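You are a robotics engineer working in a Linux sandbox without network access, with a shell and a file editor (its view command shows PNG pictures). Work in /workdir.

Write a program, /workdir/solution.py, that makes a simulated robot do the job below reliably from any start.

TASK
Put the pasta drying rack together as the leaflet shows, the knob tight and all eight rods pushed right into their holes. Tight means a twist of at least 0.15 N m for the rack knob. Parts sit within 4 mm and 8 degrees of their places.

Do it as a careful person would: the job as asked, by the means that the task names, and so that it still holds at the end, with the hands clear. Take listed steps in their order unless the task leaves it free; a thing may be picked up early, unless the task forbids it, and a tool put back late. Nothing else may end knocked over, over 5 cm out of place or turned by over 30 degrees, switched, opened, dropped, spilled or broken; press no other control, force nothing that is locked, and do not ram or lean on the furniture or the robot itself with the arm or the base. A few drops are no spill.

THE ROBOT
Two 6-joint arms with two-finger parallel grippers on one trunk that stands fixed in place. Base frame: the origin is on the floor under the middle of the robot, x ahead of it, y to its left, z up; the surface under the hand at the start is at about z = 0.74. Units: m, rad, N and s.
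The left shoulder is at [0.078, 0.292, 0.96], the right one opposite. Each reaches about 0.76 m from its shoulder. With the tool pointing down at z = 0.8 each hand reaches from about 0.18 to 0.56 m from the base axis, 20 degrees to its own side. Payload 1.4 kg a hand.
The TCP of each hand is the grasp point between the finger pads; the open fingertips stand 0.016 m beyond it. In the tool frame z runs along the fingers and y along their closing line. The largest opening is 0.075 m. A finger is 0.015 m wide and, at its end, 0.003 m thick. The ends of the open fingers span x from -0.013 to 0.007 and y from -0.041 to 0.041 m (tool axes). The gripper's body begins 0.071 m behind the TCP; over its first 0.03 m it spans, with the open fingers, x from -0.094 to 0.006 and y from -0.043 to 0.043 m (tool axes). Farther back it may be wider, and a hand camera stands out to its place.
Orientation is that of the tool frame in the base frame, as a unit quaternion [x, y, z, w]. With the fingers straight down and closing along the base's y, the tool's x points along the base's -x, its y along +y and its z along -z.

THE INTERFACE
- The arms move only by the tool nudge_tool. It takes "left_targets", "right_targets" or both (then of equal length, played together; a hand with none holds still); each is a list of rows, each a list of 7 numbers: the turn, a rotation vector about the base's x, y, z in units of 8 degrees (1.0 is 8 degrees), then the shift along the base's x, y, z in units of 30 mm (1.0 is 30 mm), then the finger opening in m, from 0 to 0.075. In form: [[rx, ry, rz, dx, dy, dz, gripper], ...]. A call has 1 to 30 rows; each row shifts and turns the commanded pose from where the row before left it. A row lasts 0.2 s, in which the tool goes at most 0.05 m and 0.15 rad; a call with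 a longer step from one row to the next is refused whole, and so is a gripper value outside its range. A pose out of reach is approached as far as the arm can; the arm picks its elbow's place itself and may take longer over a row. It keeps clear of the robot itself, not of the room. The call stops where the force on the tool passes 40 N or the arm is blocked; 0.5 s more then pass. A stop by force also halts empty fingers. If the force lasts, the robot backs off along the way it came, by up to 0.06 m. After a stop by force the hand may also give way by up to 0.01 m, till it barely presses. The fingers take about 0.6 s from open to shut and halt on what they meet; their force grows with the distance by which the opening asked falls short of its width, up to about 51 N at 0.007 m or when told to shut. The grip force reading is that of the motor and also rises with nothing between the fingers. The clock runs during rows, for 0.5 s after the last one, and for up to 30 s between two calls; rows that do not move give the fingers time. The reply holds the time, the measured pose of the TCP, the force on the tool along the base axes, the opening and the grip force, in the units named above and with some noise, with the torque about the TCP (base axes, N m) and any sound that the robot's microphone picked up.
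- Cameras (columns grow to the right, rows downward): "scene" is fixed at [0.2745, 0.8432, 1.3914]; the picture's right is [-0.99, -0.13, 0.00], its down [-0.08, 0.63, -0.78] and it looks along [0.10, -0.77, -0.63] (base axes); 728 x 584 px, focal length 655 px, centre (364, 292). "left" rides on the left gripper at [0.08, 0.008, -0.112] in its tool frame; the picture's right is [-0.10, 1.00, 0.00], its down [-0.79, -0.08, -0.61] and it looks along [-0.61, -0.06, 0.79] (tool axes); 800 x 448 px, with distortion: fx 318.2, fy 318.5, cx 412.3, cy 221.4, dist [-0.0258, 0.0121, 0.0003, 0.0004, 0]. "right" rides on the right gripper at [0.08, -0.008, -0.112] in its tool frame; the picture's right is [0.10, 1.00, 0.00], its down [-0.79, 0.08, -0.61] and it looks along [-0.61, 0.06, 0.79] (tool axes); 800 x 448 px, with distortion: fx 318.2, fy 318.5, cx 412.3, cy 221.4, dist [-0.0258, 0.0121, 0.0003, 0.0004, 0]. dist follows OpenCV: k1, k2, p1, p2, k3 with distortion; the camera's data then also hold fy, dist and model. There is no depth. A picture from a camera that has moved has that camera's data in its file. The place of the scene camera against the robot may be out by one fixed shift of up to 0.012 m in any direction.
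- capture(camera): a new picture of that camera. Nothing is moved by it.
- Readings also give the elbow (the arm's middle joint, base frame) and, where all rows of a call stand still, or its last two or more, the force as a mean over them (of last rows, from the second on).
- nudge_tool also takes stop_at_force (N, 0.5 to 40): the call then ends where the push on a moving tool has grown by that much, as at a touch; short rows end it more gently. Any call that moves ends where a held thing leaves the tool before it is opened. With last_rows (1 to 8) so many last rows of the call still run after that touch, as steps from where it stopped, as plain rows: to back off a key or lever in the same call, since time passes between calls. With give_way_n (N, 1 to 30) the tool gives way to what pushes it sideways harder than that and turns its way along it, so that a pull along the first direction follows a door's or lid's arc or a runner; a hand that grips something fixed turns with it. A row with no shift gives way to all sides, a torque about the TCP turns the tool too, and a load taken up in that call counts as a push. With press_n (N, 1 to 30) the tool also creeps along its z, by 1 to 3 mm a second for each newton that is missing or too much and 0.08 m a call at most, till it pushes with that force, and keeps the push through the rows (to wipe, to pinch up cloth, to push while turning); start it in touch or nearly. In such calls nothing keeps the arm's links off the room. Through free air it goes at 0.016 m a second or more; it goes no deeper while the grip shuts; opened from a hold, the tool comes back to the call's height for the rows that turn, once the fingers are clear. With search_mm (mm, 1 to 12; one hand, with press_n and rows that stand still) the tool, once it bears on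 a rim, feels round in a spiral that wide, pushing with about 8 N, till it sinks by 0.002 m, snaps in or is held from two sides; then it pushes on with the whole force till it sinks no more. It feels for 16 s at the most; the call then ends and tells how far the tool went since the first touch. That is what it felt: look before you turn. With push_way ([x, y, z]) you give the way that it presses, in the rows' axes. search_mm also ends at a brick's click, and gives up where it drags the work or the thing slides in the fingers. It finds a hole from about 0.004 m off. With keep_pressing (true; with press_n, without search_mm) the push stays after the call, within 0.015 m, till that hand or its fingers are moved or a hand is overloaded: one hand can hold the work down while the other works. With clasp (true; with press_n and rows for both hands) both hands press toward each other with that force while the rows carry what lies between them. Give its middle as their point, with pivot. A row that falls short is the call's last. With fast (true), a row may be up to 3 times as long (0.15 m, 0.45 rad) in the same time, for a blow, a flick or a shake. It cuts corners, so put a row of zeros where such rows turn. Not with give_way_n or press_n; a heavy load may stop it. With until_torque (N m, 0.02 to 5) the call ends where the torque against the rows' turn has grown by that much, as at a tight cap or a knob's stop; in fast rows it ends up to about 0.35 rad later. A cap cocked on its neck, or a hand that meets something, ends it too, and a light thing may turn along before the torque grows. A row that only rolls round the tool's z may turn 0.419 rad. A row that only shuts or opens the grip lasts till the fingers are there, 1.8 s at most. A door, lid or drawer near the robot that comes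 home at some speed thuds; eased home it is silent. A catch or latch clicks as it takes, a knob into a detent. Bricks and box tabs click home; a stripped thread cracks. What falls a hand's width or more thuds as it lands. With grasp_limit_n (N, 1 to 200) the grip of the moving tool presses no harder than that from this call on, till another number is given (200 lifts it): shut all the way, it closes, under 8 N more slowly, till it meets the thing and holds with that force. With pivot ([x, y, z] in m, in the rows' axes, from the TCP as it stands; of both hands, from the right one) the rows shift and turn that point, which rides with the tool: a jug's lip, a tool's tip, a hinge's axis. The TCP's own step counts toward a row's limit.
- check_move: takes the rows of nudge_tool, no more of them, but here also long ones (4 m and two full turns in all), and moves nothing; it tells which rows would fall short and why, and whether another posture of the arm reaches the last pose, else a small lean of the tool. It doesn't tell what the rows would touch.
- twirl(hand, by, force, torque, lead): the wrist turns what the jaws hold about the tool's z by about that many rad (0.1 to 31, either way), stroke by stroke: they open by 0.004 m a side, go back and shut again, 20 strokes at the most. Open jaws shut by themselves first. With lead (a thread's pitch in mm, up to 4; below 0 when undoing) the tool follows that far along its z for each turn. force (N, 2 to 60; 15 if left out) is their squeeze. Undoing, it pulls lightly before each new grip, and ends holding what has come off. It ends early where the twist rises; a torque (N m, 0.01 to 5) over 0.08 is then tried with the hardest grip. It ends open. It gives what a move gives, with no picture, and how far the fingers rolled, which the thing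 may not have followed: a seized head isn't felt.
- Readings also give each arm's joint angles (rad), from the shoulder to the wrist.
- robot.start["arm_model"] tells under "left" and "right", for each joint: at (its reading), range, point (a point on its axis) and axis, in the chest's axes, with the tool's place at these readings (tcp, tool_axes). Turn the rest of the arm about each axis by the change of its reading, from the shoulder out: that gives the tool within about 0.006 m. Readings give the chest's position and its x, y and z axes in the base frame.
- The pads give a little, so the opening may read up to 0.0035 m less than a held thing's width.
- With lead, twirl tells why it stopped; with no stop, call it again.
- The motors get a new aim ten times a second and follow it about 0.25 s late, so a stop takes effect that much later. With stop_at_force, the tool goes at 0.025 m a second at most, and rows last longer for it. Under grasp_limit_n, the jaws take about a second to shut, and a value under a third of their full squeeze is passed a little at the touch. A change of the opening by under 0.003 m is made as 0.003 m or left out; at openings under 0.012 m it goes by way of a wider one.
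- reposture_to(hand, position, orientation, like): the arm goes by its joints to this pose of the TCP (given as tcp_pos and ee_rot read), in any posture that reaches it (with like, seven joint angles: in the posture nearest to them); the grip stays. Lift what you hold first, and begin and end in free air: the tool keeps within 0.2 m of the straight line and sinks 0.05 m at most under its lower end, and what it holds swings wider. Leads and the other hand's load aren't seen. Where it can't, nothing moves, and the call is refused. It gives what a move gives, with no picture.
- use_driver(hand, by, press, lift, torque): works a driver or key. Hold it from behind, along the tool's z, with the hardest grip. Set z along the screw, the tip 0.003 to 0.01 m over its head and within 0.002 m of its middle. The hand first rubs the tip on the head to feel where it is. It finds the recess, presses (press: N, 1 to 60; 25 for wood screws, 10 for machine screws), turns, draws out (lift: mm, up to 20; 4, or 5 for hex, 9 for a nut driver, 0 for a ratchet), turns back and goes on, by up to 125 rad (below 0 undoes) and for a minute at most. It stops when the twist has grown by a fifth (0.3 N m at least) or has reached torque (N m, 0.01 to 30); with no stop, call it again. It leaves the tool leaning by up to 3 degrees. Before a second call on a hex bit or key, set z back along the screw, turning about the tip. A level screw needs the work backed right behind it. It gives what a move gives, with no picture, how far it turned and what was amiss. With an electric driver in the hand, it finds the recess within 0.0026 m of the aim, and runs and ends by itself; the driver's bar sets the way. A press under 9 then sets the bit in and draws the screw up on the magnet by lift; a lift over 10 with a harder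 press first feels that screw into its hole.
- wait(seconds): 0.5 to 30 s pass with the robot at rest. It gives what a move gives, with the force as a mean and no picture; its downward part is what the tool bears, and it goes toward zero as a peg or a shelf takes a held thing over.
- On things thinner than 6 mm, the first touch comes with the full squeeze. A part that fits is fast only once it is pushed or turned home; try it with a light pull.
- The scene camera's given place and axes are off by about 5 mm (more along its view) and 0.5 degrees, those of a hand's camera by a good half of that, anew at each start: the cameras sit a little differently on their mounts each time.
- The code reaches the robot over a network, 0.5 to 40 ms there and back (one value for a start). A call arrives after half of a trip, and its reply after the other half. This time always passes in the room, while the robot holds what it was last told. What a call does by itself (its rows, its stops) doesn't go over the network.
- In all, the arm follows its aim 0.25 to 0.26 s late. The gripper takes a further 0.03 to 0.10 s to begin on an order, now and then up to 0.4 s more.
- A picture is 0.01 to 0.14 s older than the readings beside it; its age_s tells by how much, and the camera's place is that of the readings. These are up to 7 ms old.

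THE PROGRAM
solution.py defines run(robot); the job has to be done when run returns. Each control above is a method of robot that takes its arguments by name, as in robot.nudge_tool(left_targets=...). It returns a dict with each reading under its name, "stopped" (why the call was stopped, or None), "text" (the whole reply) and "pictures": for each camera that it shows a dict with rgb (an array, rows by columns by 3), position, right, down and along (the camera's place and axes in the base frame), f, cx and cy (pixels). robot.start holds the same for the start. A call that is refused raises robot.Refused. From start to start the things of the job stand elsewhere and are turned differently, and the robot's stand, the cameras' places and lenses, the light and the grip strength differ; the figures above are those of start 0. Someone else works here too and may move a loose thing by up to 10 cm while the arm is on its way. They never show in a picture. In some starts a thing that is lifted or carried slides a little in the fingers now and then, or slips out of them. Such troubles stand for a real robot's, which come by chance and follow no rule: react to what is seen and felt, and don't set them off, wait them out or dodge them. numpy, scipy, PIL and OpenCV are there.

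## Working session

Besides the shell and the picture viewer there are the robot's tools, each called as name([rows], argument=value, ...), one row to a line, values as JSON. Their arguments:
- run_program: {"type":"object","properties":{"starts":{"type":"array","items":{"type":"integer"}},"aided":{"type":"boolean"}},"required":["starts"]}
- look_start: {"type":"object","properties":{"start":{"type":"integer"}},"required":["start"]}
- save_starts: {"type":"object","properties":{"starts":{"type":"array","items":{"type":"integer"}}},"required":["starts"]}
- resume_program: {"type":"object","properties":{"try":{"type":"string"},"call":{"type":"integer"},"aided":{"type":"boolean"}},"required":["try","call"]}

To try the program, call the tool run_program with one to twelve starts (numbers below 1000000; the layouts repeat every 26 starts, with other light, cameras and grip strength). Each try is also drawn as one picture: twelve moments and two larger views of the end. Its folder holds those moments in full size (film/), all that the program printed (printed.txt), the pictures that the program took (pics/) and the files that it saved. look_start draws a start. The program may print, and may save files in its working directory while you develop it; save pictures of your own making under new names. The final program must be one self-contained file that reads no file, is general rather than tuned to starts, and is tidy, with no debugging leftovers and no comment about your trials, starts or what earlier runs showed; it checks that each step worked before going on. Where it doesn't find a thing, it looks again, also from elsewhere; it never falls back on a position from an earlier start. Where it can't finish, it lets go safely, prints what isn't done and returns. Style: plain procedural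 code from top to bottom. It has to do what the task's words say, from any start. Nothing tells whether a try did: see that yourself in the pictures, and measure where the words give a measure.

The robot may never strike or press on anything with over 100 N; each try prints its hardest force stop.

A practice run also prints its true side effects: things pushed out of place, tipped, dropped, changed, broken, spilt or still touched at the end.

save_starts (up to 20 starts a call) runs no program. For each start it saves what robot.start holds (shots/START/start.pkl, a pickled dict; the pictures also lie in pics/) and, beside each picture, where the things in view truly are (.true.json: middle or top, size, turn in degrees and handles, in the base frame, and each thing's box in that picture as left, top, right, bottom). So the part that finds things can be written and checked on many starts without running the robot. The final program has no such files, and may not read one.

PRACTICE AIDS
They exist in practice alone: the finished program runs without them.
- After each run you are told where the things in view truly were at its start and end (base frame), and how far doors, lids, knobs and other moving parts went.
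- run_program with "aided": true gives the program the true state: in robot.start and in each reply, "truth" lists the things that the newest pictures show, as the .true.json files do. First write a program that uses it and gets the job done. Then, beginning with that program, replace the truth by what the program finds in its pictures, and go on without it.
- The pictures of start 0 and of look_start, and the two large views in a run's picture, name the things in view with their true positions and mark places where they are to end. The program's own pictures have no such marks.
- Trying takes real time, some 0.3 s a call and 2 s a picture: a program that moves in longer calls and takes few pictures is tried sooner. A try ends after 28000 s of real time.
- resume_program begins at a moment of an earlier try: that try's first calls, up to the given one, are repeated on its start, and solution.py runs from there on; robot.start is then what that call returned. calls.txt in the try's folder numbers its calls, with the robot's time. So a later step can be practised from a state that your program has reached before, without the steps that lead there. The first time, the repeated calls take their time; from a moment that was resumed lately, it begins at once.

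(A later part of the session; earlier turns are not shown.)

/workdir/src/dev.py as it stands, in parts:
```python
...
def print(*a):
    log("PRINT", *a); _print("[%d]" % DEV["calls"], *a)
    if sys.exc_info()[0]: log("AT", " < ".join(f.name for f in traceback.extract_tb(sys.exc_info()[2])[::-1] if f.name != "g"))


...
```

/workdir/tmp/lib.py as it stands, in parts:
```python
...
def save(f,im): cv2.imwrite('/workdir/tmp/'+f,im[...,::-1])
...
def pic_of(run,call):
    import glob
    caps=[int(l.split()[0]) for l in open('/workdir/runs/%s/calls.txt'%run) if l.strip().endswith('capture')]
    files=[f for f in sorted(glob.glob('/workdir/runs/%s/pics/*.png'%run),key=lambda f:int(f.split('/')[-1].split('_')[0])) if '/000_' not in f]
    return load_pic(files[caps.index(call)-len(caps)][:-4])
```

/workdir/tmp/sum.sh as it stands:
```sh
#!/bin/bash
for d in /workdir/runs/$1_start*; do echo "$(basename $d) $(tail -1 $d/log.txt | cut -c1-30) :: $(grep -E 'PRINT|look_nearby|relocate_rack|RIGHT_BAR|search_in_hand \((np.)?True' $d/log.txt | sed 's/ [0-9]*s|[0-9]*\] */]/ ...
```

run_program(starts=[35,122,131,135,139,213,218,275,287,325,17,19], aided=true)

```text
start 35: the program ran to its end; ended at 352 s after 283 calls; force stops 0; side effects: none; picture: runs/065_start35/film.png
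truly, at the start (base frame, m): lower foot bar middle [0.37, -0.069, 0.754], turned 95.0 degrees; upper foot bar middle [0.5, -0.058, 0.754], turned -81.0 degrees; rack post middle [0.462, 0.11, 0.753], turned -91.0 degrees; red hub middle [0.395, -0.318, 0.752], turned -85.0 degrees; white spacer middle [0.703, -0.057, 0.757], turned 160.0 degrees; green hub middle [0.626, -0.214, 0.752], turned -157.0 degrees; drying rod middle [0.468, 0.246, 0.759], turned -70.0 degrees; drying rod middle [0.507, 0.26, 0.759], turned -70.0 degrees; drying rod middle [0.548, 0.274, 0.759], turned -70.0 degrees; drying rod middle [0.587, 0.288, 0.759], turned -70.0 degrees; drying rod middle [0.409, -0.513, 0.759], turned -56.0 degrees; drying rod middle [0.444, -0.489, 0.759], turned -56.0 degrees; drying rod middle [0.48, -0.465, 0.759], turned -56.0 degrees; drying rod middle [0.514, -0.442, 0.759], turned -56.0 degrees; rack knob middle [0.644, -0.321, 0.756], turned 136.0 degrees; rod rest middle [0.462, -0.477, 0.75], turned -56.0 degrees
truly, at the end (base frame, m): lower foot bar middle [0.421, -0.019, 0.754], turned 46.0 degrees; upper foot bar middle [0.421, -0.019, 0.754], turned -44.0 degrees; rack post middle [0.421, -0.019, 0.876], turned -134.0 degrees; red hub middle [0.422, -0.019, 0.93], turned -44.0 degrees; white spacer middle [0.421, -0.019, 0.959], turned 136.0 degrees; green hub middle [0.422, -0.019, 0.988], turned -179.0 degrees; drying rod middle [0.468, 0.246, 0.759], turned -70.0 degrees; drying rod middle [0.507, 0.26, 0.759], turned -70.0 degrees; drying rod middle [0.548, 0.274, 0.759], turned -70.0 degrees; drying rod middle [0.587, 0.288, 0.759], turned -70.0 degrees; drying rod middle [0.409, -0.513, 0.759], turned -56.0 degrees; drying rod middle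 [0.444, -0.489, 0.759], turned -56.0 degrees; drying rod middle [0.48, -0.465, 0.759], turned -56.0 degrees; drying rod middle [0.514, -0.442, 0.759], turned -56.0 degrees; rack knob middle [0.421, -0.019, 1.022], turned 172.0 degrees; rod rest middle [0.527, 0.267, 0.75], turned -70.0 degrees
[15] Setback: the upper foot bar is not where it was

start 122: the program ran to its end; ended at 325 s after 265 calls; force stops 0; side effects: none; picture: runs/065_start122/film.png
truly, at the start (base frame, m): lower foot bar middle [0.458, -0.119, 0.754], turned -97.0 degrees; upper foot bar middle [0.324, -0.029, 0.754], turned 78.0 degrees; rack post middle [0.475, 0.14, 0.753], turned -84.0 degrees; red hub middle [0.365, -0.268, 0.752], turned -111.0 degrees; white spacer middle [0.594, 0.046, 0.757], turned 154.0 degrees; green hub middle [0.57, -0.115, 0.752], turned -177.0 degrees; drying rod middle [0.339, 0.276, 0.759], turned -97.0 degrees; drying rod middle [0.381, 0.271, 0.759], turned -97.0 degrees; drying rod middle [0.424, 0.266, 0.759], turned -97.0 degrees; drying rod middle [0.465, 0.261, 0.759], turned -97.0 degrees; drying rod middle [0.336, -0.402, 0.759], turned -127.0 degrees; drying rod middle [0.37, -0.427, 0.759], turned -127.0 degrees; drying rod middle [0.404, -0.452, 0.759], turned -127.0 degrees; drying rod middle [0.438, -0.477, 0.759], turned -127.0 degrees; rack knob middle [0.639, -0.073, 0.756], turned 83.0 degrees; rod rest middle [0.387, -0.44, 0.75], turned -127.0 degrees
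truly, at the end (base frame, m): lower foot bar middle [0.403, -0.01, 0.754], turned -135.0 degrees; upper foot bar middle [0.403, -0.01, 0.754], turned -45.0 degrees; rack post middle [0.403, -0.01, 0.876], turned -135.0 degrees; red hub middle [0.403, -0.01, 0.93], turned -45.0 degrees; white spacer middle [0.403, -0.01, 0.959], turned 135.0 degrees; green hub middle [0.403, -0.01, 0.988], turned -90.0 degrees; drying rod middle [0.339, 0.276, 0.759], turned -97.0 degrees; drying rod middle [0.381, 0.271, 0.759], turned -97.0 degrees; drying rod middle [0.424, 0.266, 0.759], turned -97.0 degrees; drying rod middle [0.465, 0.261, 0.759], turned -97.0 degrees; drying rod middle [0.336, -0.402, 0.759], turned -127.0 degrees; drying rod middle [0.37, -0.427, 0.759], turned -127.0 degrees; drying rod middle [0.404, -0.452, 0.759], turned -127.0 degrees; drying rod middle [0.438, -0.477, 0.759], turned -127.0 degrees; rack knob middle [0.403, -0.01, 1.022], turned 97.0 degrees; rod rest middle [0.402, 0.269, 0.75], turned -97.0 degrees
[192] Setback: the green hub is not where it was

start 131: the program ran to its end; ended at 314 s after 254 calls; force stops 0; side effects: none; picture: runs/065_start131/film.png
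truly, at the start (base frame, m): lower foot bar middle [0.412, 0.089, 0.754], turned 94.0 degrees; upper foot bar middle [0.327, 0.03, 0.754], turned -90.0 degrees; rack post middle [0.388, 0.266, 0.753], turned -91.0 degrees; red hub middle [0.292, -0.14, 0.752], turned 172.0 degrees; white spacer middle [0.505, -0.027, 0.757], turned 60.0 degrees; green hub middle [0.548, -0.142, 0.752], turned -143.0 degrees; drying rod middle [0.299, 0.436, 0.759], turned -124.0 degrees; drying rod middle [0.334, 0.412, 0.759], turned -124.0 degrees; drying rod middle [0.369, 0.388, 0.759], turned -124.0 degrees; drying rod middle [0.404, 0.364, 0.759], turned -124.0 degrees; drying rod middle [0.29, -0.281, 0.759], turned -94.0 degrees; drying rod middle [0.332, -0.284, 0.759], turned -94.0 degrees; drying rod middle [0.375, -0.286, 0.759], turned -94.0 degrees; drying rod middle [0.417, -0.289, 0.759], turned -94.0 degrees; rack knob middle [0.641, -0.115, 0.756], turned 172.0 degrees; rod rest middle [0.353, -0.285, 0.75], turned -94.0 degrees
truly, at the end (base frame, m): lower foot bar middle [0.403, -0.002, 0.754], turned 44.0 degrees; upper foot bar middle [0.403, -0.002, 0.754], turned -46.0 degrees; rack post middle [0.403, -0.002, 0.876], turned -136.0 degrees; red hub middle [0.403, -0.002, 0.93], turned -136.0 degrees; white spacer middle [0.404, -0.002, 0.959], turned 44.0 degrees; green hub middle [0.403, -0.002, 0.988], turned 179.0 degrees; drying rod middle [0.299, 0.436, 0.759], turned -124.0 degrees; drying rod middle [0.334, 0.412, 0.759], turned -124.0 degrees; drying rod middle [0.369, 0.388, 0.759], turned -124.0 degrees; drying rod middle [0.404, 0.364, 0.759], turned -124.0 degrees; drying rod middle [0.29, -0.281, 0.759], turned -94.0 degrees; drying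 rod middle [0.332, -0.284, 0.759], turned -94.0 degrees; drying rod middle [0.375, -0.286, 0.759], turned -94.0 degrees; drying rod middle [0.417, -0.289, 0.759], turned -94.0 degrees; rack knob middle [0.403, -0.002, 1.022], turned -164.0 degrees; rod rest middle [0.353, -0.285, 0.75], turned -94.0 degrees

start 135: the program ran to its end; ended at 336 s after 271 calls; force stops 0; side effects: none; picture: runs/065_start135/film.png
truly, at the start (base frame, m): lower foot bar middle [0.491, -0.12, 0.754], turned 92.0 degrees; upper foot bar middle [0.405, -0.113, 0.754], turned -94.0 degrees; rack post middle [0.513, 0.175, 0.753], turned -101.0 degrees; red hub middle [0.573, 0.038, 0.752], turned 134.0 degrees; white spacer middle [0.571, -0.115, 0.757], turned -55.0 degrees; green hub middle [0.752, -0.314, 0.752], turned -91.0 degrees; drying rod middle [0.503, 0.368, 0.759], turned -125.0 degrees; drying rod middle [0.538, 0.343, 0.759], turned -125.0 degrees; drying rod middle [0.573, 0.319, 0.759], turned -125.0 degrees; drying rod middle [0.607, 0.294, 0.759], turned -125.0 degrees; drying rod middle [0.366, -0.428, 0.759], turned -93.0 degrees; drying rod middle [0.407, -0.43, 0.759], turned -93.0 degrees; drying rod middle [0.45, -0.432, 0.759], turned -93.0 degrees; drying rod middle [0.492, -0.434, 0.759], turned -93.0 degrees; rack knob middle [0.554, -0.348, 0.756], turned 5.0 degrees; rod rest middle [0.429, -0.431, 0.75], turned -93.0 degrees
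truly, at the end (base frame, m): lower foot bar middle [0.422, 0.012, 0.754], turned 46.0 degrees; upper foot bar middle [0.422, 0.012, 0.754], turned 136.0 degrees; rack post middle [0.422, 0.012, 0.876], turned 46.0 degrees; red hub middle [0.422, 0.012, 0.93], turned 136.0 degrees; white spacer middle [0.422, 0.012, 0.959], turned -44.0 degrees; green hub middle [0.423, 0.012, 0.988], turned -89.0 degrees; drying rod middle [0.503, 0.368, 0.759], turned -125.0 degrees; drying rod middle [0.538, 0.343, 0.759], turned -125.0 degrees; drying rod middle [0.573, 0.319, 0.759], turned -125.0 degrees; drying rod middle [0.607, 0.294, 0.759], turned -125.0 degrees; drying rod middle [0.366, -0.428, 0.759], turned -93.0 degrees; drying rod middle [0.407, -0.43, 0.759], turned -93.0 degrees; drying rod middle [0.45, -0.432, 0.759], turned -93.0 degrees; drying rod middle [0.492, -0.434, 0.759], turned -93.0 degrees; rack knob middle [0.422, 0.012, 1.022], turned 50.0 degrees; rod rest middle [0.555, 0.331, 0.75], turned -125.0 degrees
[30] Setback: the green hub is not where it was
[102] Setback: a move was stopped: stopped in row 5 (left hand): the held thing left the tool; the commanded pose is now the measured one

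start 139: the program ran to its end; ended at 357 s after 275 calls; force stops 0; side effects: none; picture: runs/065_start139/film.png
truly, at the start (base frame, m): lower foot bar middle [0.37, -0.069, 0.754], turned 95.0 degrees; upper foot bar middle [0.5, -0.058, 0.754], turned -81.0 degrees; rack post middle [0.462, 0.11, 0.753], turned -91.0 degrees; red hub middle [0.395, -0.318, 0.752], turned -85.0 degrees; white spacer middle [0.703, -0.057, 0.757], turned 160.0 degrees; green hub middle [0.626, -0.214, 0.752], turned -157.0 degrees; drying rod middle [0.468, 0.246, 0.759], turned -70.0 degrees; drying rod middle [0.507, 0.26, 0.759], turned -70.0 degrees; drying rod middle [0.548, 0.274, 0.759], turned -70.0 degrees; drying rod middle [0.587, 0.288, 0.759], turned -70.0 degrees; drying rod middle [0.409, -0.513, 0.759], turned -56.0 degrees; drying rod middle [0.444, -0.489, 0.759], turned -56.0 degrees; drying rod middle [0.48, -0.465, 0.759], turned -56.0 degrees; drying rod middle [0.514, -0.442, 0.759], turned -56.0 degrees; rack knob middle [0.644, -0.321, 0.756], turned 136.0 degrees; rod rest middle [0.527, 0.267, 0.75], turned -70.0 degrees
truly, at the end (base frame, m): lower foot bar middle [0.421, -0.019, 0.754], turned 45.0 degrees; upper foot bar middle [0.421, -0.019, 0.754], turned 136.0 degrees; rack post middle [0.421, -0.019, 0.876], turned -135.0 degrees; red hub middle [0.421, -0.019, 0.93], turned -45.0 degrees; white spacer middle [0.421, -0.019, 0.959], turned -135.0 degrees; green hub middle [0.421, -0.019, 0.988], turned -180.0 degrees; drying rod middle [0.468, 0.246, 0.759], turned -70.0 degrees; drying rod middle [0.507, 0.26, 0.759], turned -70.0 degrees; drying rod middle [0.548, 0.274, 0.759], turned -70.0 degrees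; drying rod middle [0.587, 0.288, 0.759], turned -70.0 degrees; drying rod middle [0.409, -0.513, 0.759], turned -56.0 degrees; drying rod middle [0.444, -0.489, 0.759], turned -56.0 degrees; drying rod middle [0.48, -0.465, 0.759], turned -56.0 degrees; drying rod middle [0.514, -0.442, 0.759], turned -56.0 degrees; rack knob middle [0.421, -0.019, 1.022], turned 171.0 degrees; rod rest middle [0.527, 0.267, 0.75], turned -70.0 degrees
[15] Setback: the upper foot bar is not where it was

start 213: the program ran to its end; ended at 410 s after 314 calls; force stops 0; side effects: none; picture: runs/065_start213/film.png
truly, at the start (base frame, m): lower foot bar middle [0.491, -0.12, 0.754], turned 92.0 degrees; upper foot bar middle [0.405, -0.113, 0.754], turned -94.0 degrees; rack post middle [0.513, 0.175, 0.753], turned -101.0 degrees; red hub middle [0.573, 0.038, 0.752], turned 134.0 degrees; white spacer middle [0.571, -0.115, 0.757], turned -55.0 degrees; green hub middle [0.752, -0.314, 0.752], turned -91.0 degrees; drying rod middle [0.503, 0.368, 0.759], turned -125.0 degrees; drying rod middle [0.538, 0.343, 0.759], turned -125.0 degrees; drying rod middle [0.573, 0.319, 0.759], turned -125.0 degrees; drying rod middle [0.607, 0.294, 0.759], turned -125.0 degrees; drying rod middle [0.366, -0.428, 0.759], turned -93.0 degrees; drying rod middle [0.407, -0.43, 0.759], turned -93.0 degrees; drying rod middle [0.45, -0.432, 0.759], turned -93.0 degrees; drying rod middle [0.492, -0.434, 0.759], turned -93.0 degrees; rack knob middle [0.554, -0.348, 0.756], turned 5.0 degrees; rod rest middle [0.429, -0.431, 0.75], turned -93.0 degrees
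truly, at the end (base frame, m): lower foot bar middle [0.42, 0.013, 0.754], turned 45.0 degrees; upper foot bar middle [0.42, 0.013, 0.754], turned 135.0 degrees; rack post middle [0.42, 0.013, 0.876], turned -135.0 degrees; red hub middle [0.42, 0.013, 0.93], turned 134.0 degrees; white spacer middle [0.42, 0.013, 0.959], turned -45.0 degrees; green hub middle [0.42, 0.013, 0.988], turned -90.0 degrees; drying rod middle [0.503, 0.368, 0.759], turned -125.0 degrees; drying rod middle [0.538, 0.343, 0.759], turned -125.0 degrees; drying rod middle [0.573, 0.319, 0.759], turned -125.0 degrees; drying rod middle [0.607, 0.294, 0.759], turned -125.0 degrees; drying rod middle [0.366, -0.428, 0.759], turned -93.0 degrees; drying rod middle [0.407, -0.43, 0.759], turned -93.0 degrees; drying rod middle [0.45, -0.432, 0.759], turned -93.0 degrees; drying rod middle [0.492, -0.434, 0.759], turned -93.0 degrees; rack knob middle [0.42, 0.013, 1.022], turned 48.0 degrees; rod rest middle [0.555, 0.331, 0.75], turned -125.0 degrees
[25] Setback: a move was stopped: stopped in row 4 (right hand): the held thing left the tool; the commanded pose is now the measured one

start 218: the program ran to its end; ended at 342 s after 275 calls; force stops 0; side effects: none; picture: runs/065_start218/film.png
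truly, at the start (base frame, m): lower foot bar middle [0.535, 0.069, 0.754], turned -91.0 degrees; upper foot bar middle [0.426, 0.059, 0.754], turned 77.0 degrees; rack post middle [0.535, 0.243, 0.753], turned -90.0 degrees; red hub middle [0.641, 0.089, 0.752], turned 99.0 degrees; white spacer middle [0.341, -0.234, 0.757], turned -48.0 degrees; green hub middle [0.672, -0.226, 0.752], turned 43.0 degrees; drying rod middle [0.473, 0.395, 0.759], turned -112.0 degrees; drying rod middle [0.512, 0.379, 0.759], turned -112.0 degrees; drying rod middle [0.552, 0.363, 0.759], turned -112.0 degrees; drying rod middle [0.591, 0.347, 0.759], turned -112.0 degrees; drying rod middle [0.419, -0.239, 0.759], turned -100.0 degrees; drying rod middle [0.46, -0.246, 0.759], turned -100.0 degrees; drying rod middle [0.502, -0.253, 0.759], turned -100.0 degrees; drying rod middle [0.544, -0.26, 0.759], turned -100.0 degrees; rack knob middle [0.639, -0.029, 0.756], turned 6.0 degrees; rod rest middle [0.481, -0.249, 0.75], turned -100.0 degrees
truly, at the end (base frame, m): lower foot bar middle [0.417, 0.008, 0.754], turned 45.0 degrees; upper foot bar middle [0.417, 0.008, 0.754], turned 135.0 degrees; rack post middle [0.418, 0.008, 0.876], turned -134.0 degrees; red hub middle [0.418, 0.009, 0.93], turned 46.0 degrees; white spacer middle [0.417, 0.008, 0.959], turned -44.0 degrees; green hub middle [0.418, 0.009, 0.988], turned 0.0 degrees; drying rod middle [0.473, 0.395, 0.759], turned -112.0 degrees; drying rod middle [0.512, 0.379, 0.759], turned -112.0 degrees; drying rod middle [0.552, 0.363, 0.759], turned -112.0 degrees; drying rod middle [0.591, 0.347, 0.759], turned -112.0 degrees; drying rod middle [0.419, -0.239, 0.759], turned -100.0 degrees; drying rod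 middle [0.502, -0.253, 0.759], turned -100.0 degrees; drying rod middle [0.544, -0.26, 0.759], turned -100.0 degrees; rack knob middle [0.418, 0.008, 1.022], turned 1.0 degrees; rod rest middle [0.481, -0.249, 0.75], turned -100.0 degrees
[49] Setback: the upper foot bar is not where it was

start 275: the program ran to its end; ended at 377 s after 310 calls; force stops 0; side effects: none; picture: runs/065_start275/film.png
truly, at the start (base frame, m): lower foot bar middle [0.605, 0.135, 0.754], turned 91.0 degrees; upper foot bar middle [0.439, 0.11, 0.754], turned 89.0 degrees; rack post middle [0.529, 0.311, 0.753], turned -90.0 degrees; red hub middle [0.61, -0.177, 0.752], turned -115.0 degrees; white spacer middle [0.691, 0.167, 0.757], turned 135.0 degrees; green hub middle [0.53, -0.039, 0.752], turned -70.0 degrees; drying rod middle [0.421, 0.469, 0.759], turned -112.0 degrees; drying rod middle [0.46, 0.454, 0.759], turned -112.0 degrees; drying rod middle [0.5, 0.438, 0.759], turned -112.0 degrees; drying rod middle [0.539, 0.422, 0.759], turned -112.0 degrees; drying rod middle [0.374, -0.213, 0.759], turned -113.0 degrees; drying rod middle [0.413, -0.229, 0.759], turned -113.0 degrees; drying rod middle [0.452, -0.246, 0.759], turned -113.0 degrees; drying rod middle [0.491, -0.262, 0.759], turned -113.0 degrees; rack knob middle [0.723, -0.114, 0.756], turned 63.0 degrees; rod rest middle [0.432, -0.237, 0.75], turned -113.0 degrees
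truly, at the end (base frame, m): lower foot bar middle [0.416, 0.014, 0.754], turned -135.0 degrees; upper foot bar middle [0.416, 0.014, 0.754], turned 135.0 degrees; rack post middle [0.416, 0.014, 0.876], turned -135.0 degrees; red hub middle [0.416, 0.014, 0.93], turned -45.0 degrees; white spacer middle [0.416, 0.015, 0.959], turned 135.0 degrees; green hub middle [0.416, 0.014, 0.988], turned -90.0 degrees; drying rod middle [0.421, 0.469, 0.759], turned -112.0 degrees; drying rod middle [0.46, 0.454, 0.759], turned -112.0 degrees; drying rod middle [0.5, 0.438, 0.759], turned -112.0 degrees; drying rod middle [0.539, 0.422, 0.759], turned -112.0 degrees; drying rod middle [0.374, -0.213, 0.759], turned -113.0 degrees; drying rod middle [0.413, -0.229, 0.759], turned -113.0 degrees; drying rod middle [0.452, -0.246, 0.759], turned -113.0 degrees; drying rod middle [0.491, -0.262, 0.759], turned -113.0 degrees; rack knob middle [0.416, 0.014, 1.022], turned 87.0 degrees; rod rest middle [0.432, -0.237, 0.75], turned -113.0 degrees

start 287: the program ran to its end; ended at 613 s after 398 calls; force stops 0; side effects: none; picture: runs/065_start287/film.png
truly, at the start (base frame, m): lower foot bar middle [0.412, 0.089, 0.754], turned 94.0 degrees; upper foot bar middle [0.327, 0.03, 0.754], turned -90.0 degrees; rack post middle [0.388, 0.266, 0.753], turned -91.0 degrees; red hub middle [0.292, -0.14, 0.752], turned 172.0 degrees; white spacer middle [0.505, -0.027, 0.757], turned 60.0 degrees; green hub middle [0.548, -0.142, 0.752], turned -143.0 degrees; drying rod middle [0.299, 0.436, 0.759], turned -124.0 degrees; drying rod middle [0.334, 0.412, 0.759], turned -124.0 degrees; drying rod middle [0.369, 0.388, 0.759], turned -124.0 degrees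; drying rod middle [0.404, 0.364, 0.759], turned -124.0 degrees; drying rod middle [0.29, -0.281, 0.759], turned -94.0 degrees; drying rod middle [0.332, -0.284, 0.759], turned -94.0 degrees; drying rod middle [0.375, -0.286, 0.759], turned -94.0 degrees; drying rod middle [0.417, -0.289, 0.759], turned -94.0 degrees; rod rest middle [0.353, -0.285, 0.75], turned -94.0 degrees; rod rest middle [0.351, 0.4, 0.75], turned -124.0 degrees
truly, at the end (base frame, m): lower foot bar middle [0.407, 0.005, 0.754], turned 46.0 degrees; upper foot bar middle [0.407, 0.005, 0.754], turned -44.0 degrees; rack post middle [0.407, 0.005, 0.876], turned -134.0 degrees; red hub middle [0.407, 0.005, 0.93], turned -134.0 degrees; white spacer middle [0.406, 0.005, 0.959], turned 45.0 degrees; green hub middle [0.5, -0.094, 0.778], turned -54.0 degrees; drying rod middle [0.299, 0.436, 0.759], turned -124.0 degrees; drying rod middle [0.334, 0.412, 0.759], turned -124.0 degrees; drying rod middle [0.369, 0.388, 0.759], turned -124.0 degrees; drying rod middle [0.404, 0.364, 0.759], turned -124.0 degrees; drying rod middle [0.29, -0.281, 0.759], turned -94.0 degrees; drying rod middle [0.332, -0.284, 0.759], turned -94.0 degrees; drying rod middle [0.375, -0.286, 0.759], turned -94.0 degrees; drying rod middle [0.417, -0.289, 0.759], turned -94.0 degrees; rack knob middle [0.641, -0.115, 0.756], turned 172.0 degrees; rod rest middle [0.353, -0.285, 0.75], turned -94.0 degrees
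[79] Setback: the rack post is not where it was
[191] Setback: a move was stopped: stopped in row 6 (right hand): the held thing left the tool; the commanded pose is now the measured one
[242] Setback: not found: green hub
[293] Setback: not found: green hub
[344] Setback: not found: green hub
[395] Setback: not found: green hub

start 325: the program ran to its end; ended at 346 s after 274 calls; force stops 0; side effects: none; picture: runs/065_start325/film.png
truly, at the start (base frame, m): lower foot bar middle [0.579, 0.06, 0.754], turned -106.0 degrees; upper foot bar middle [0.436, 0.053, 0.754], turned -97.0 degrees; rack post middle [0.576, 0.31, 0.753], turned -93.0 degrees; red hub middle [0.498, -0.159, 0.752], turned -91.0 degrees; white spacer middle [0.719, 0.118, 0.757], turned -144.0 degrees; green hub middle [0.699, -0.118, 0.752], turned 96.0 degrees; drying rod middle [0.453, 0.454, 0.759], turned -95.0 degrees; drying rod middle [0.495, 0.45, 0.759], turned -95.0 degrees; drying rod middle [0.538, 0.446, 0.759], turned -95.0 degrees; drying rod middle [0.58, 0.443, 0.759], turned -95.0 degrees; drying rod middle [0.426, -0.282, 0.759], turned -90.0 degrees; drying rod middle [0.468, -0.282, 0.759], turned -90.0 degrees; drying rod middle [0.511, -0.282, 0.759], turned -90.0 degrees; drying rod middle [0.553, -0.282, 0.759], turned -90.0 degrees; rack knob middle [0.692, 0.039, 0.756], turned -5.0 degrees; rod rest middle [0.489, -0.282, 0.75], turned -90.0 degrees
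truly, at the end (base frame, m): upper foot bar middle [0.464, 0.003, 0.754], turned -45.0 degrees; rack post middle [0.464, 0.003, 0.876], turned -135.0 degrees; red hub middle [0.464, 0.003, 0.93], turned -44.0 degrees; white spacer middle [0.464, 0.002, 0.959], turned -135.0 degrees; green hub middle [0.463, 0.003, 0.988], turned 90.0 degrees; drying rod middle [0.453, 0.454, 0.759], turned -95.0 degrees; drying rod middle [0.495, 0.45, 0.759], turned -95.0 degrees; drying rod middle [0.538, 0.446, 0.759], turned -95.0 degrees; drying rod middle [0.426, -0.282, 0.759], turned -90.0 degrees; drying rod middle [0.468, -0.282, 0.759], turned -90.0 degrees; drying rod middle [0.511, -0.282, 0.759], turned -90.0 degrees; drying rod middle [0.553, -0.282, 0.759], turned -90.0 degrees; rack knob middle [0.464, 0.003, 1.022], turned 0.0 degrees; rod rest middle [0.489, -0.282, 0.75], turned -90.0 degrees
[60] Setback: the upper foot bar is not where it was

start 17: the program ran to its end; ended at 327 s after 266 calls; force stops 0; side effects: none; picture: runs/065_start17/film.png
truly, at the start (base frame, m): lower foot bar middle [0.443, -0.143, 0.754], turned -164.0 degrees; upper foot bar middle [0.276, -0.059, 0.754], turned 91.0 degrees; rack post middle [0.461, 0.118, 0.753], turned -80.0 degrees; red hub middle [0.335, -0.281, 0.752], turned -11.0 degrees; white spacer middle [0.592, -0.363, 0.757], turned -1.0 degrees; green hub middle [0.402, -0.029, 0.752], turned -64.0 degrees; drying rod middle [0.424, 0.301, 0.759], turned -104.0 degrees; drying rod middle [0.465, 0.291, 0.759], turned -104.0 degrees; drying rod middle [0.506, 0.28, 0.759], turned -104.0 degrees; drying rod middle [0.547, 0.27, 0.759], turned -104.0 degrees; drying rod middle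 [0.355, -0.426, 0.759], turned -105.0 degrees; drying rod middle [0.396, -0.437, 0.759], turned -105.0 degrees; drying rod middle [0.437, -0.448, 0.759], turned -105.0 degrees; drying rod middle [0.477, -0.46, 0.759], turned -105.0 degrees; rack knob middle [0.563, -0.25, 0.756], turned 68.0 degrees; rod rest middle [0.416, -0.443, 0.75], turned -105.0 degrees
truly, at the end (base frame, m): upper foot bar middle [0.414, -0.023, 0.754], turned 135.0 degrees; rack post middle [0.414, -0.023, 0.876], turned -135.0 degrees; red hub middle [0.414, -0.022, 0.93], turned -45.0 degrees; white spacer middle [0.414, -0.023, 0.959], turned 45.0 degrees; green hub middle [0.414, -0.023, 0.988], turned 1.0 degrees; drying rod middle [0.424, 0.301, 0.759], turned -104.0 degrees; drying rod middle [0.465, 0.291, 0.759], turned -104.0 degrees; drying rod middle [0.506, 0.28, 0.759], turned -104.0 degrees; drying rod middle [0.547, 0.27, 0.759], turned -104.0 degrees; drying rod middle [0.355, -0.426, 0.759], turned -105.0 degrees; drying rod middle [0.396, -0.437, 0.759], turned -105.0 degrees; drying rod middle [0.437, -0.448, 0.759], turned -105.0 degrees; drying rod middle [0.477, -0.46, 0.759], turned -105.0 degrees; rack knob middle [0.414, -0.023, 1.022], turned 89.0 degrees; rod rest middle [0.486, 0.285, 0.75], turned -104.0 degrees

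start 19: the program ran to its end; ended at 395 s after 292 calls; force stops 0; side effects: none; picture: runs/065_start19/film.png
truly, at the start (base frame, m): lower foot bar middle [0.549, -0.093, 0.754], turned 81.0 degrees; upper foot bar middle [0.451, -0.161, 0.754], turned 88.0 degrees; rack post middle [0.581, 0.138, 0.753], turned -86.0 degrees; red hub middle [0.618, -0.286, 0.752], turned 136.0 degrees; white spacer middle [0.786, -0.263, 0.757], turned 11.0 degrees; green hub middle [0.738, -0.4, 0.752], turned 8.0 degrees; drying rod middle [0.418, 0.249, 0.759], turned -73.0 degrees; drying rod middle [0.458, 0.261, 0.759], turned -73.0 degrees; drying rod middle [0.499, 0.273, 0.759], turned -73.0 degrees; drying rod middle [0.54, 0.286, 0.759], turned -73.0 degrees; drying rod middle [0.439, -0.48, 0.759], turned -75.0 degrees; drying rod middle [0.48, -0.469, 0.759], turned -75.0 degrees; drying rod middle [0.521, -0.458, 0.759], turned -75.0 degrees; drying rod middle [0.561, -0.447, 0.759], turned -75.0 degrees; rack knob middle [0.656, -0.127, 0.756], turned 34.0 degrees; rod rest middle [0.479, 0.267, 0.75], turned -73.0 degrees
truly, at the end (base frame, m): lower foot bar middle [0.416, -0.001, 0.754], turned 45.0 degrees; upper foot bar middle [0.416, -0.001, 0.754], turned -45.0 degrees; rack post middle [0.417, -0.001, 0.876], turned -135.0 degrees; red hub middle [0.417, -0.001, 0.93], turned -134.0 degrees; white spacer middle [0.417, -0.001, 0.959], turned -135.0 degrees; green hub middle [0.417, -0.001, 0.988], turned 0.0 degrees; drying rod middle [0.418, 0.249, 0.759], turned -73.0 degrees; drying rod middle [0.458, 0.261, 0.759], turned -73.0 degrees; drying rod middle [0.499, 0.273, 0.759], turned -73.0 degrees; drying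 rod middle [0.54, 0.286, 0.759], turned -73.0 degrees; drying rod middle [0.439, -0.48, 0.759], turned -75.0 degrees; drying rod middle [0.48, -0.469, 0.759], turned -75.0 degrees; drying rod middle [0.521, -0.458, 0.759], turned -75.0 degrees; drying rod middle [0.561, -0.447, 0.759], turned -75.0 degrees; rack knob middle [0.417, -0.001, 1.022], turned 49.0 degrees; rod rest middle [0.479, 0.267, 0.75], turned -73.0 degrees
```

```bash
cd /workdir; tmp/sum.sh 065; awk -F'[][ ]' '$2>=180 && $2<=200' runs/065_start287/log.txt | cut -c1-200; tail -1 runs/065_start287/truth.jsonl | python3 -c "
import sys,json
for t in json.loads(sys.stdin.read())[1]:
    if 'green' in t['name']: print(t)"; cat > tmp/t63.py <<'EOF'
exec(open('/workdir/tmp/lib.py').read())
R='065_start287'
ims=[]
for c in (192,193,194,197,201,205):
    try: p=pic_of(R,c)
    except ValueError: continue
    ims.append(cv2.resize(p['rgb'],(800,448)) if p['camera']!='scene' else cv2.resize(p['rgb'][100:380,150:650],(800,448)))
ims+=[np.zeros_like(ims[0])]*(len(ims)%2)
save('a.png',np.vstack([np.hstack(ims[i:i+2]) for i in range(0,len(ims),2)]))
EOF
sed -i "s/^R=.*/R='065_start287'; load_ck(f'\/workdir\/runs\/{R}\/ck\/192_m.pkl')/" tmp/t63.py; python3 tmp/t63.py
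```

```text
065_start122 [264 325s|633] ENOUGH :: [192]the green hub is not where it was|
065_start131 [253 314s|613] ENOUGH :: [61]look_nearby ('SP', '[509.  -24.7 757. ] [-0.|
065_start135 [270 336s|625] ENOUGH :: [30]the green hub is not where it was|[102](left hand): the held thing left the tool|[192]search_in_hand (True, 'right', '[ 1.8  0.2 |
065_start139 [274 356s|720] ENOUGH :: [15]the upper foot bar is not where it was|
065_start17 [265 326s|636] ENOUGH :: 
065_start19 [291 394s|700] ENOUGH :: 
065_start213 [313 410s|775] ENOUGH :: [25](right hand): the held thing left the tool|
065_start218 [274 342s|650] ENOUGH :: [23]search_in_hand (True, 'left', '[43.7 -0.2 -1|[49]the upper foot bar is not where it was|
065_start275 [309 376s|706] ENOUGH :: 
065_start287 [397 608s|1005] ABORT :: [58]look_nearby ('SP', '[508.5 -31.8 757. ] [-0.|[79]the rack post is not where it was|[191](right hand): the held thing left the tool|[242]not found: green hub|[293]not found: green hub|[344]not found: green hub|[395]not found: green hub|
065_start325 [273 346s|647] ENOUGH :: [60]the upper foot bar is not where it was|
065_start35 [282 351s|658] ENOUGH :: [15]the upper foot bar is not where it was|
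[180 244s|500]   see right SP 0.93/0.9 PO 0.84/0.6 RE 0.90/0.6 r1 0.88/0.5 r2 0.80/0.6 r3 0.80/0.6 | 
[180 244s|500]   seated ('SP', np.True_, [0.5, 0.1, 0.4])
[180 244s|500] JOIN_RACK SP
[180 244s|500] STEP
[181 244s|502]   see scene LO 0.97/1.2 UP 0.97/1.2 PO 0.83/0.7 RE 0.97/0.4 SP 0.95/0.4 GR 0.96/0.0 KN 0.97/0.0 r1 0.87/0.0 r2 0.87/0.0 r3 0.84/0.0 r4 0.88/0.0 r7 0.84/0.0 | 
[181 244s|502]   see scene  | 
[181 244s|502]   seated ('GR', np.False_, [204.2, -236.0, 36.3])
[181 244s|502] PICK GR 
[182 248s|505] TAKE_HOLD right GR [0.  0.  7.6] [  0. 140.   0.]
[184 251s|508]   see right GR 0.96/0.6 PO 0.82/0.2 UP 0.94/0.3 LO 0.92/0.4 | 
[187 256s|512]   grip right 58.7
[189 257s|515]   see right GR 0.87/0.9 UP 0.91/0.2 LO 0.95/0.2 r1 0.68/0.4 | 
[189 257s|515] STEP
[190 257s|517]   see scene LO 0.97/0.1 UP 0.97/0.1 PO 0.83/0.0 RE 0.96/0.0 KN 0.95/0.0 r1 0.85/0.0 r2 0.87/0.0 r3 0.85/0.0 r4 0.88/0.0 r5 0.88/0.0 r6 0.87/0.0 | 
[190 257s|517]   see scene  | 
[190 257s|517] FIT_ON GR
[191 259s|519] STOPPED nudge_tool stopped in row 6 (right hand): the held thing left the tool; the commanded pose is now the measured one
[191 259s|519] TEXT nudge_tool stopped in row 6 (right hand): the held thing left the tool; the commanded pose is now the measured one
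[191 259s|519] PRINT Setback: a move was stopped: stopped in row 6 (right hand): the held thing left the tool; the commanded pose is now the measured one
[191 259s|519] AT follow < follow < travel < carry < fit_on < next_step < next_step < next_step < work
[191 259s|519] GET_CLEAR
[191 259s|519] FORGET GR
[192 259s|521]   see left LO 0.96/1.2 UP 0.96/1.2 KN 0.98/0.8 r1 0.87/0.7 r2 0.87/0.8 r3 0.91/0.8 r4 0.93/0.8 | 
[192 259s|521]   see left  | 
[193 259s|524]   see right LO 0.95/1.3 KN 0.98/2.0 | 
[193 259s|524]   see right  | 
[193 259s|526] STEP
[194 259s|528]   see scene LO 0.97/0.1 UP 0.97/0.1 PO 0.83/0.3 RE 0.95/0.4 KN 0.95/0.0 r1 0.87/0.0 r2 0.87/0.0 r3 0.84/0.0 r4 0.89/0.0 r5 0.91/0.0 r6 0.90/0.0 | 
[194 259s|528]   see scene  | 
[197 267s|534]   see left LO 0.98/2.0 UP 0.96/2.0 PO 0.83/1.5 RE 0.96/1.2 SP 0.93/1.1 r1 0.76/2.1 r2 0.85/2.0 r3 0.74/2.0 r4 0.94/2.0 r5 0.89/2.1 r6 0.92/2.0 r7 0.86/2.0 r8 0.89/2.0 | 
[197 267s|534]   see left  | 
[198 267s|538]   see scene LO 0.97/0.0 UP 0.91/0.0 PO 0.83/0.0 r1 0.87/0.0 r2 0.87/0.0 r3 0.84/0.0 r4 0.89/0.0 r5 0.83/0.0 | 
[198 267s|538]   see scene  | 
{'name': 'green hub', 'centre': [0.5, -0.094, 0.778], 'size': [0.059, 0.059, 0.024], 'yaw': -54.0, 'tilt': 87, 'foot_top_z': [0.74, 0.816]}
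```

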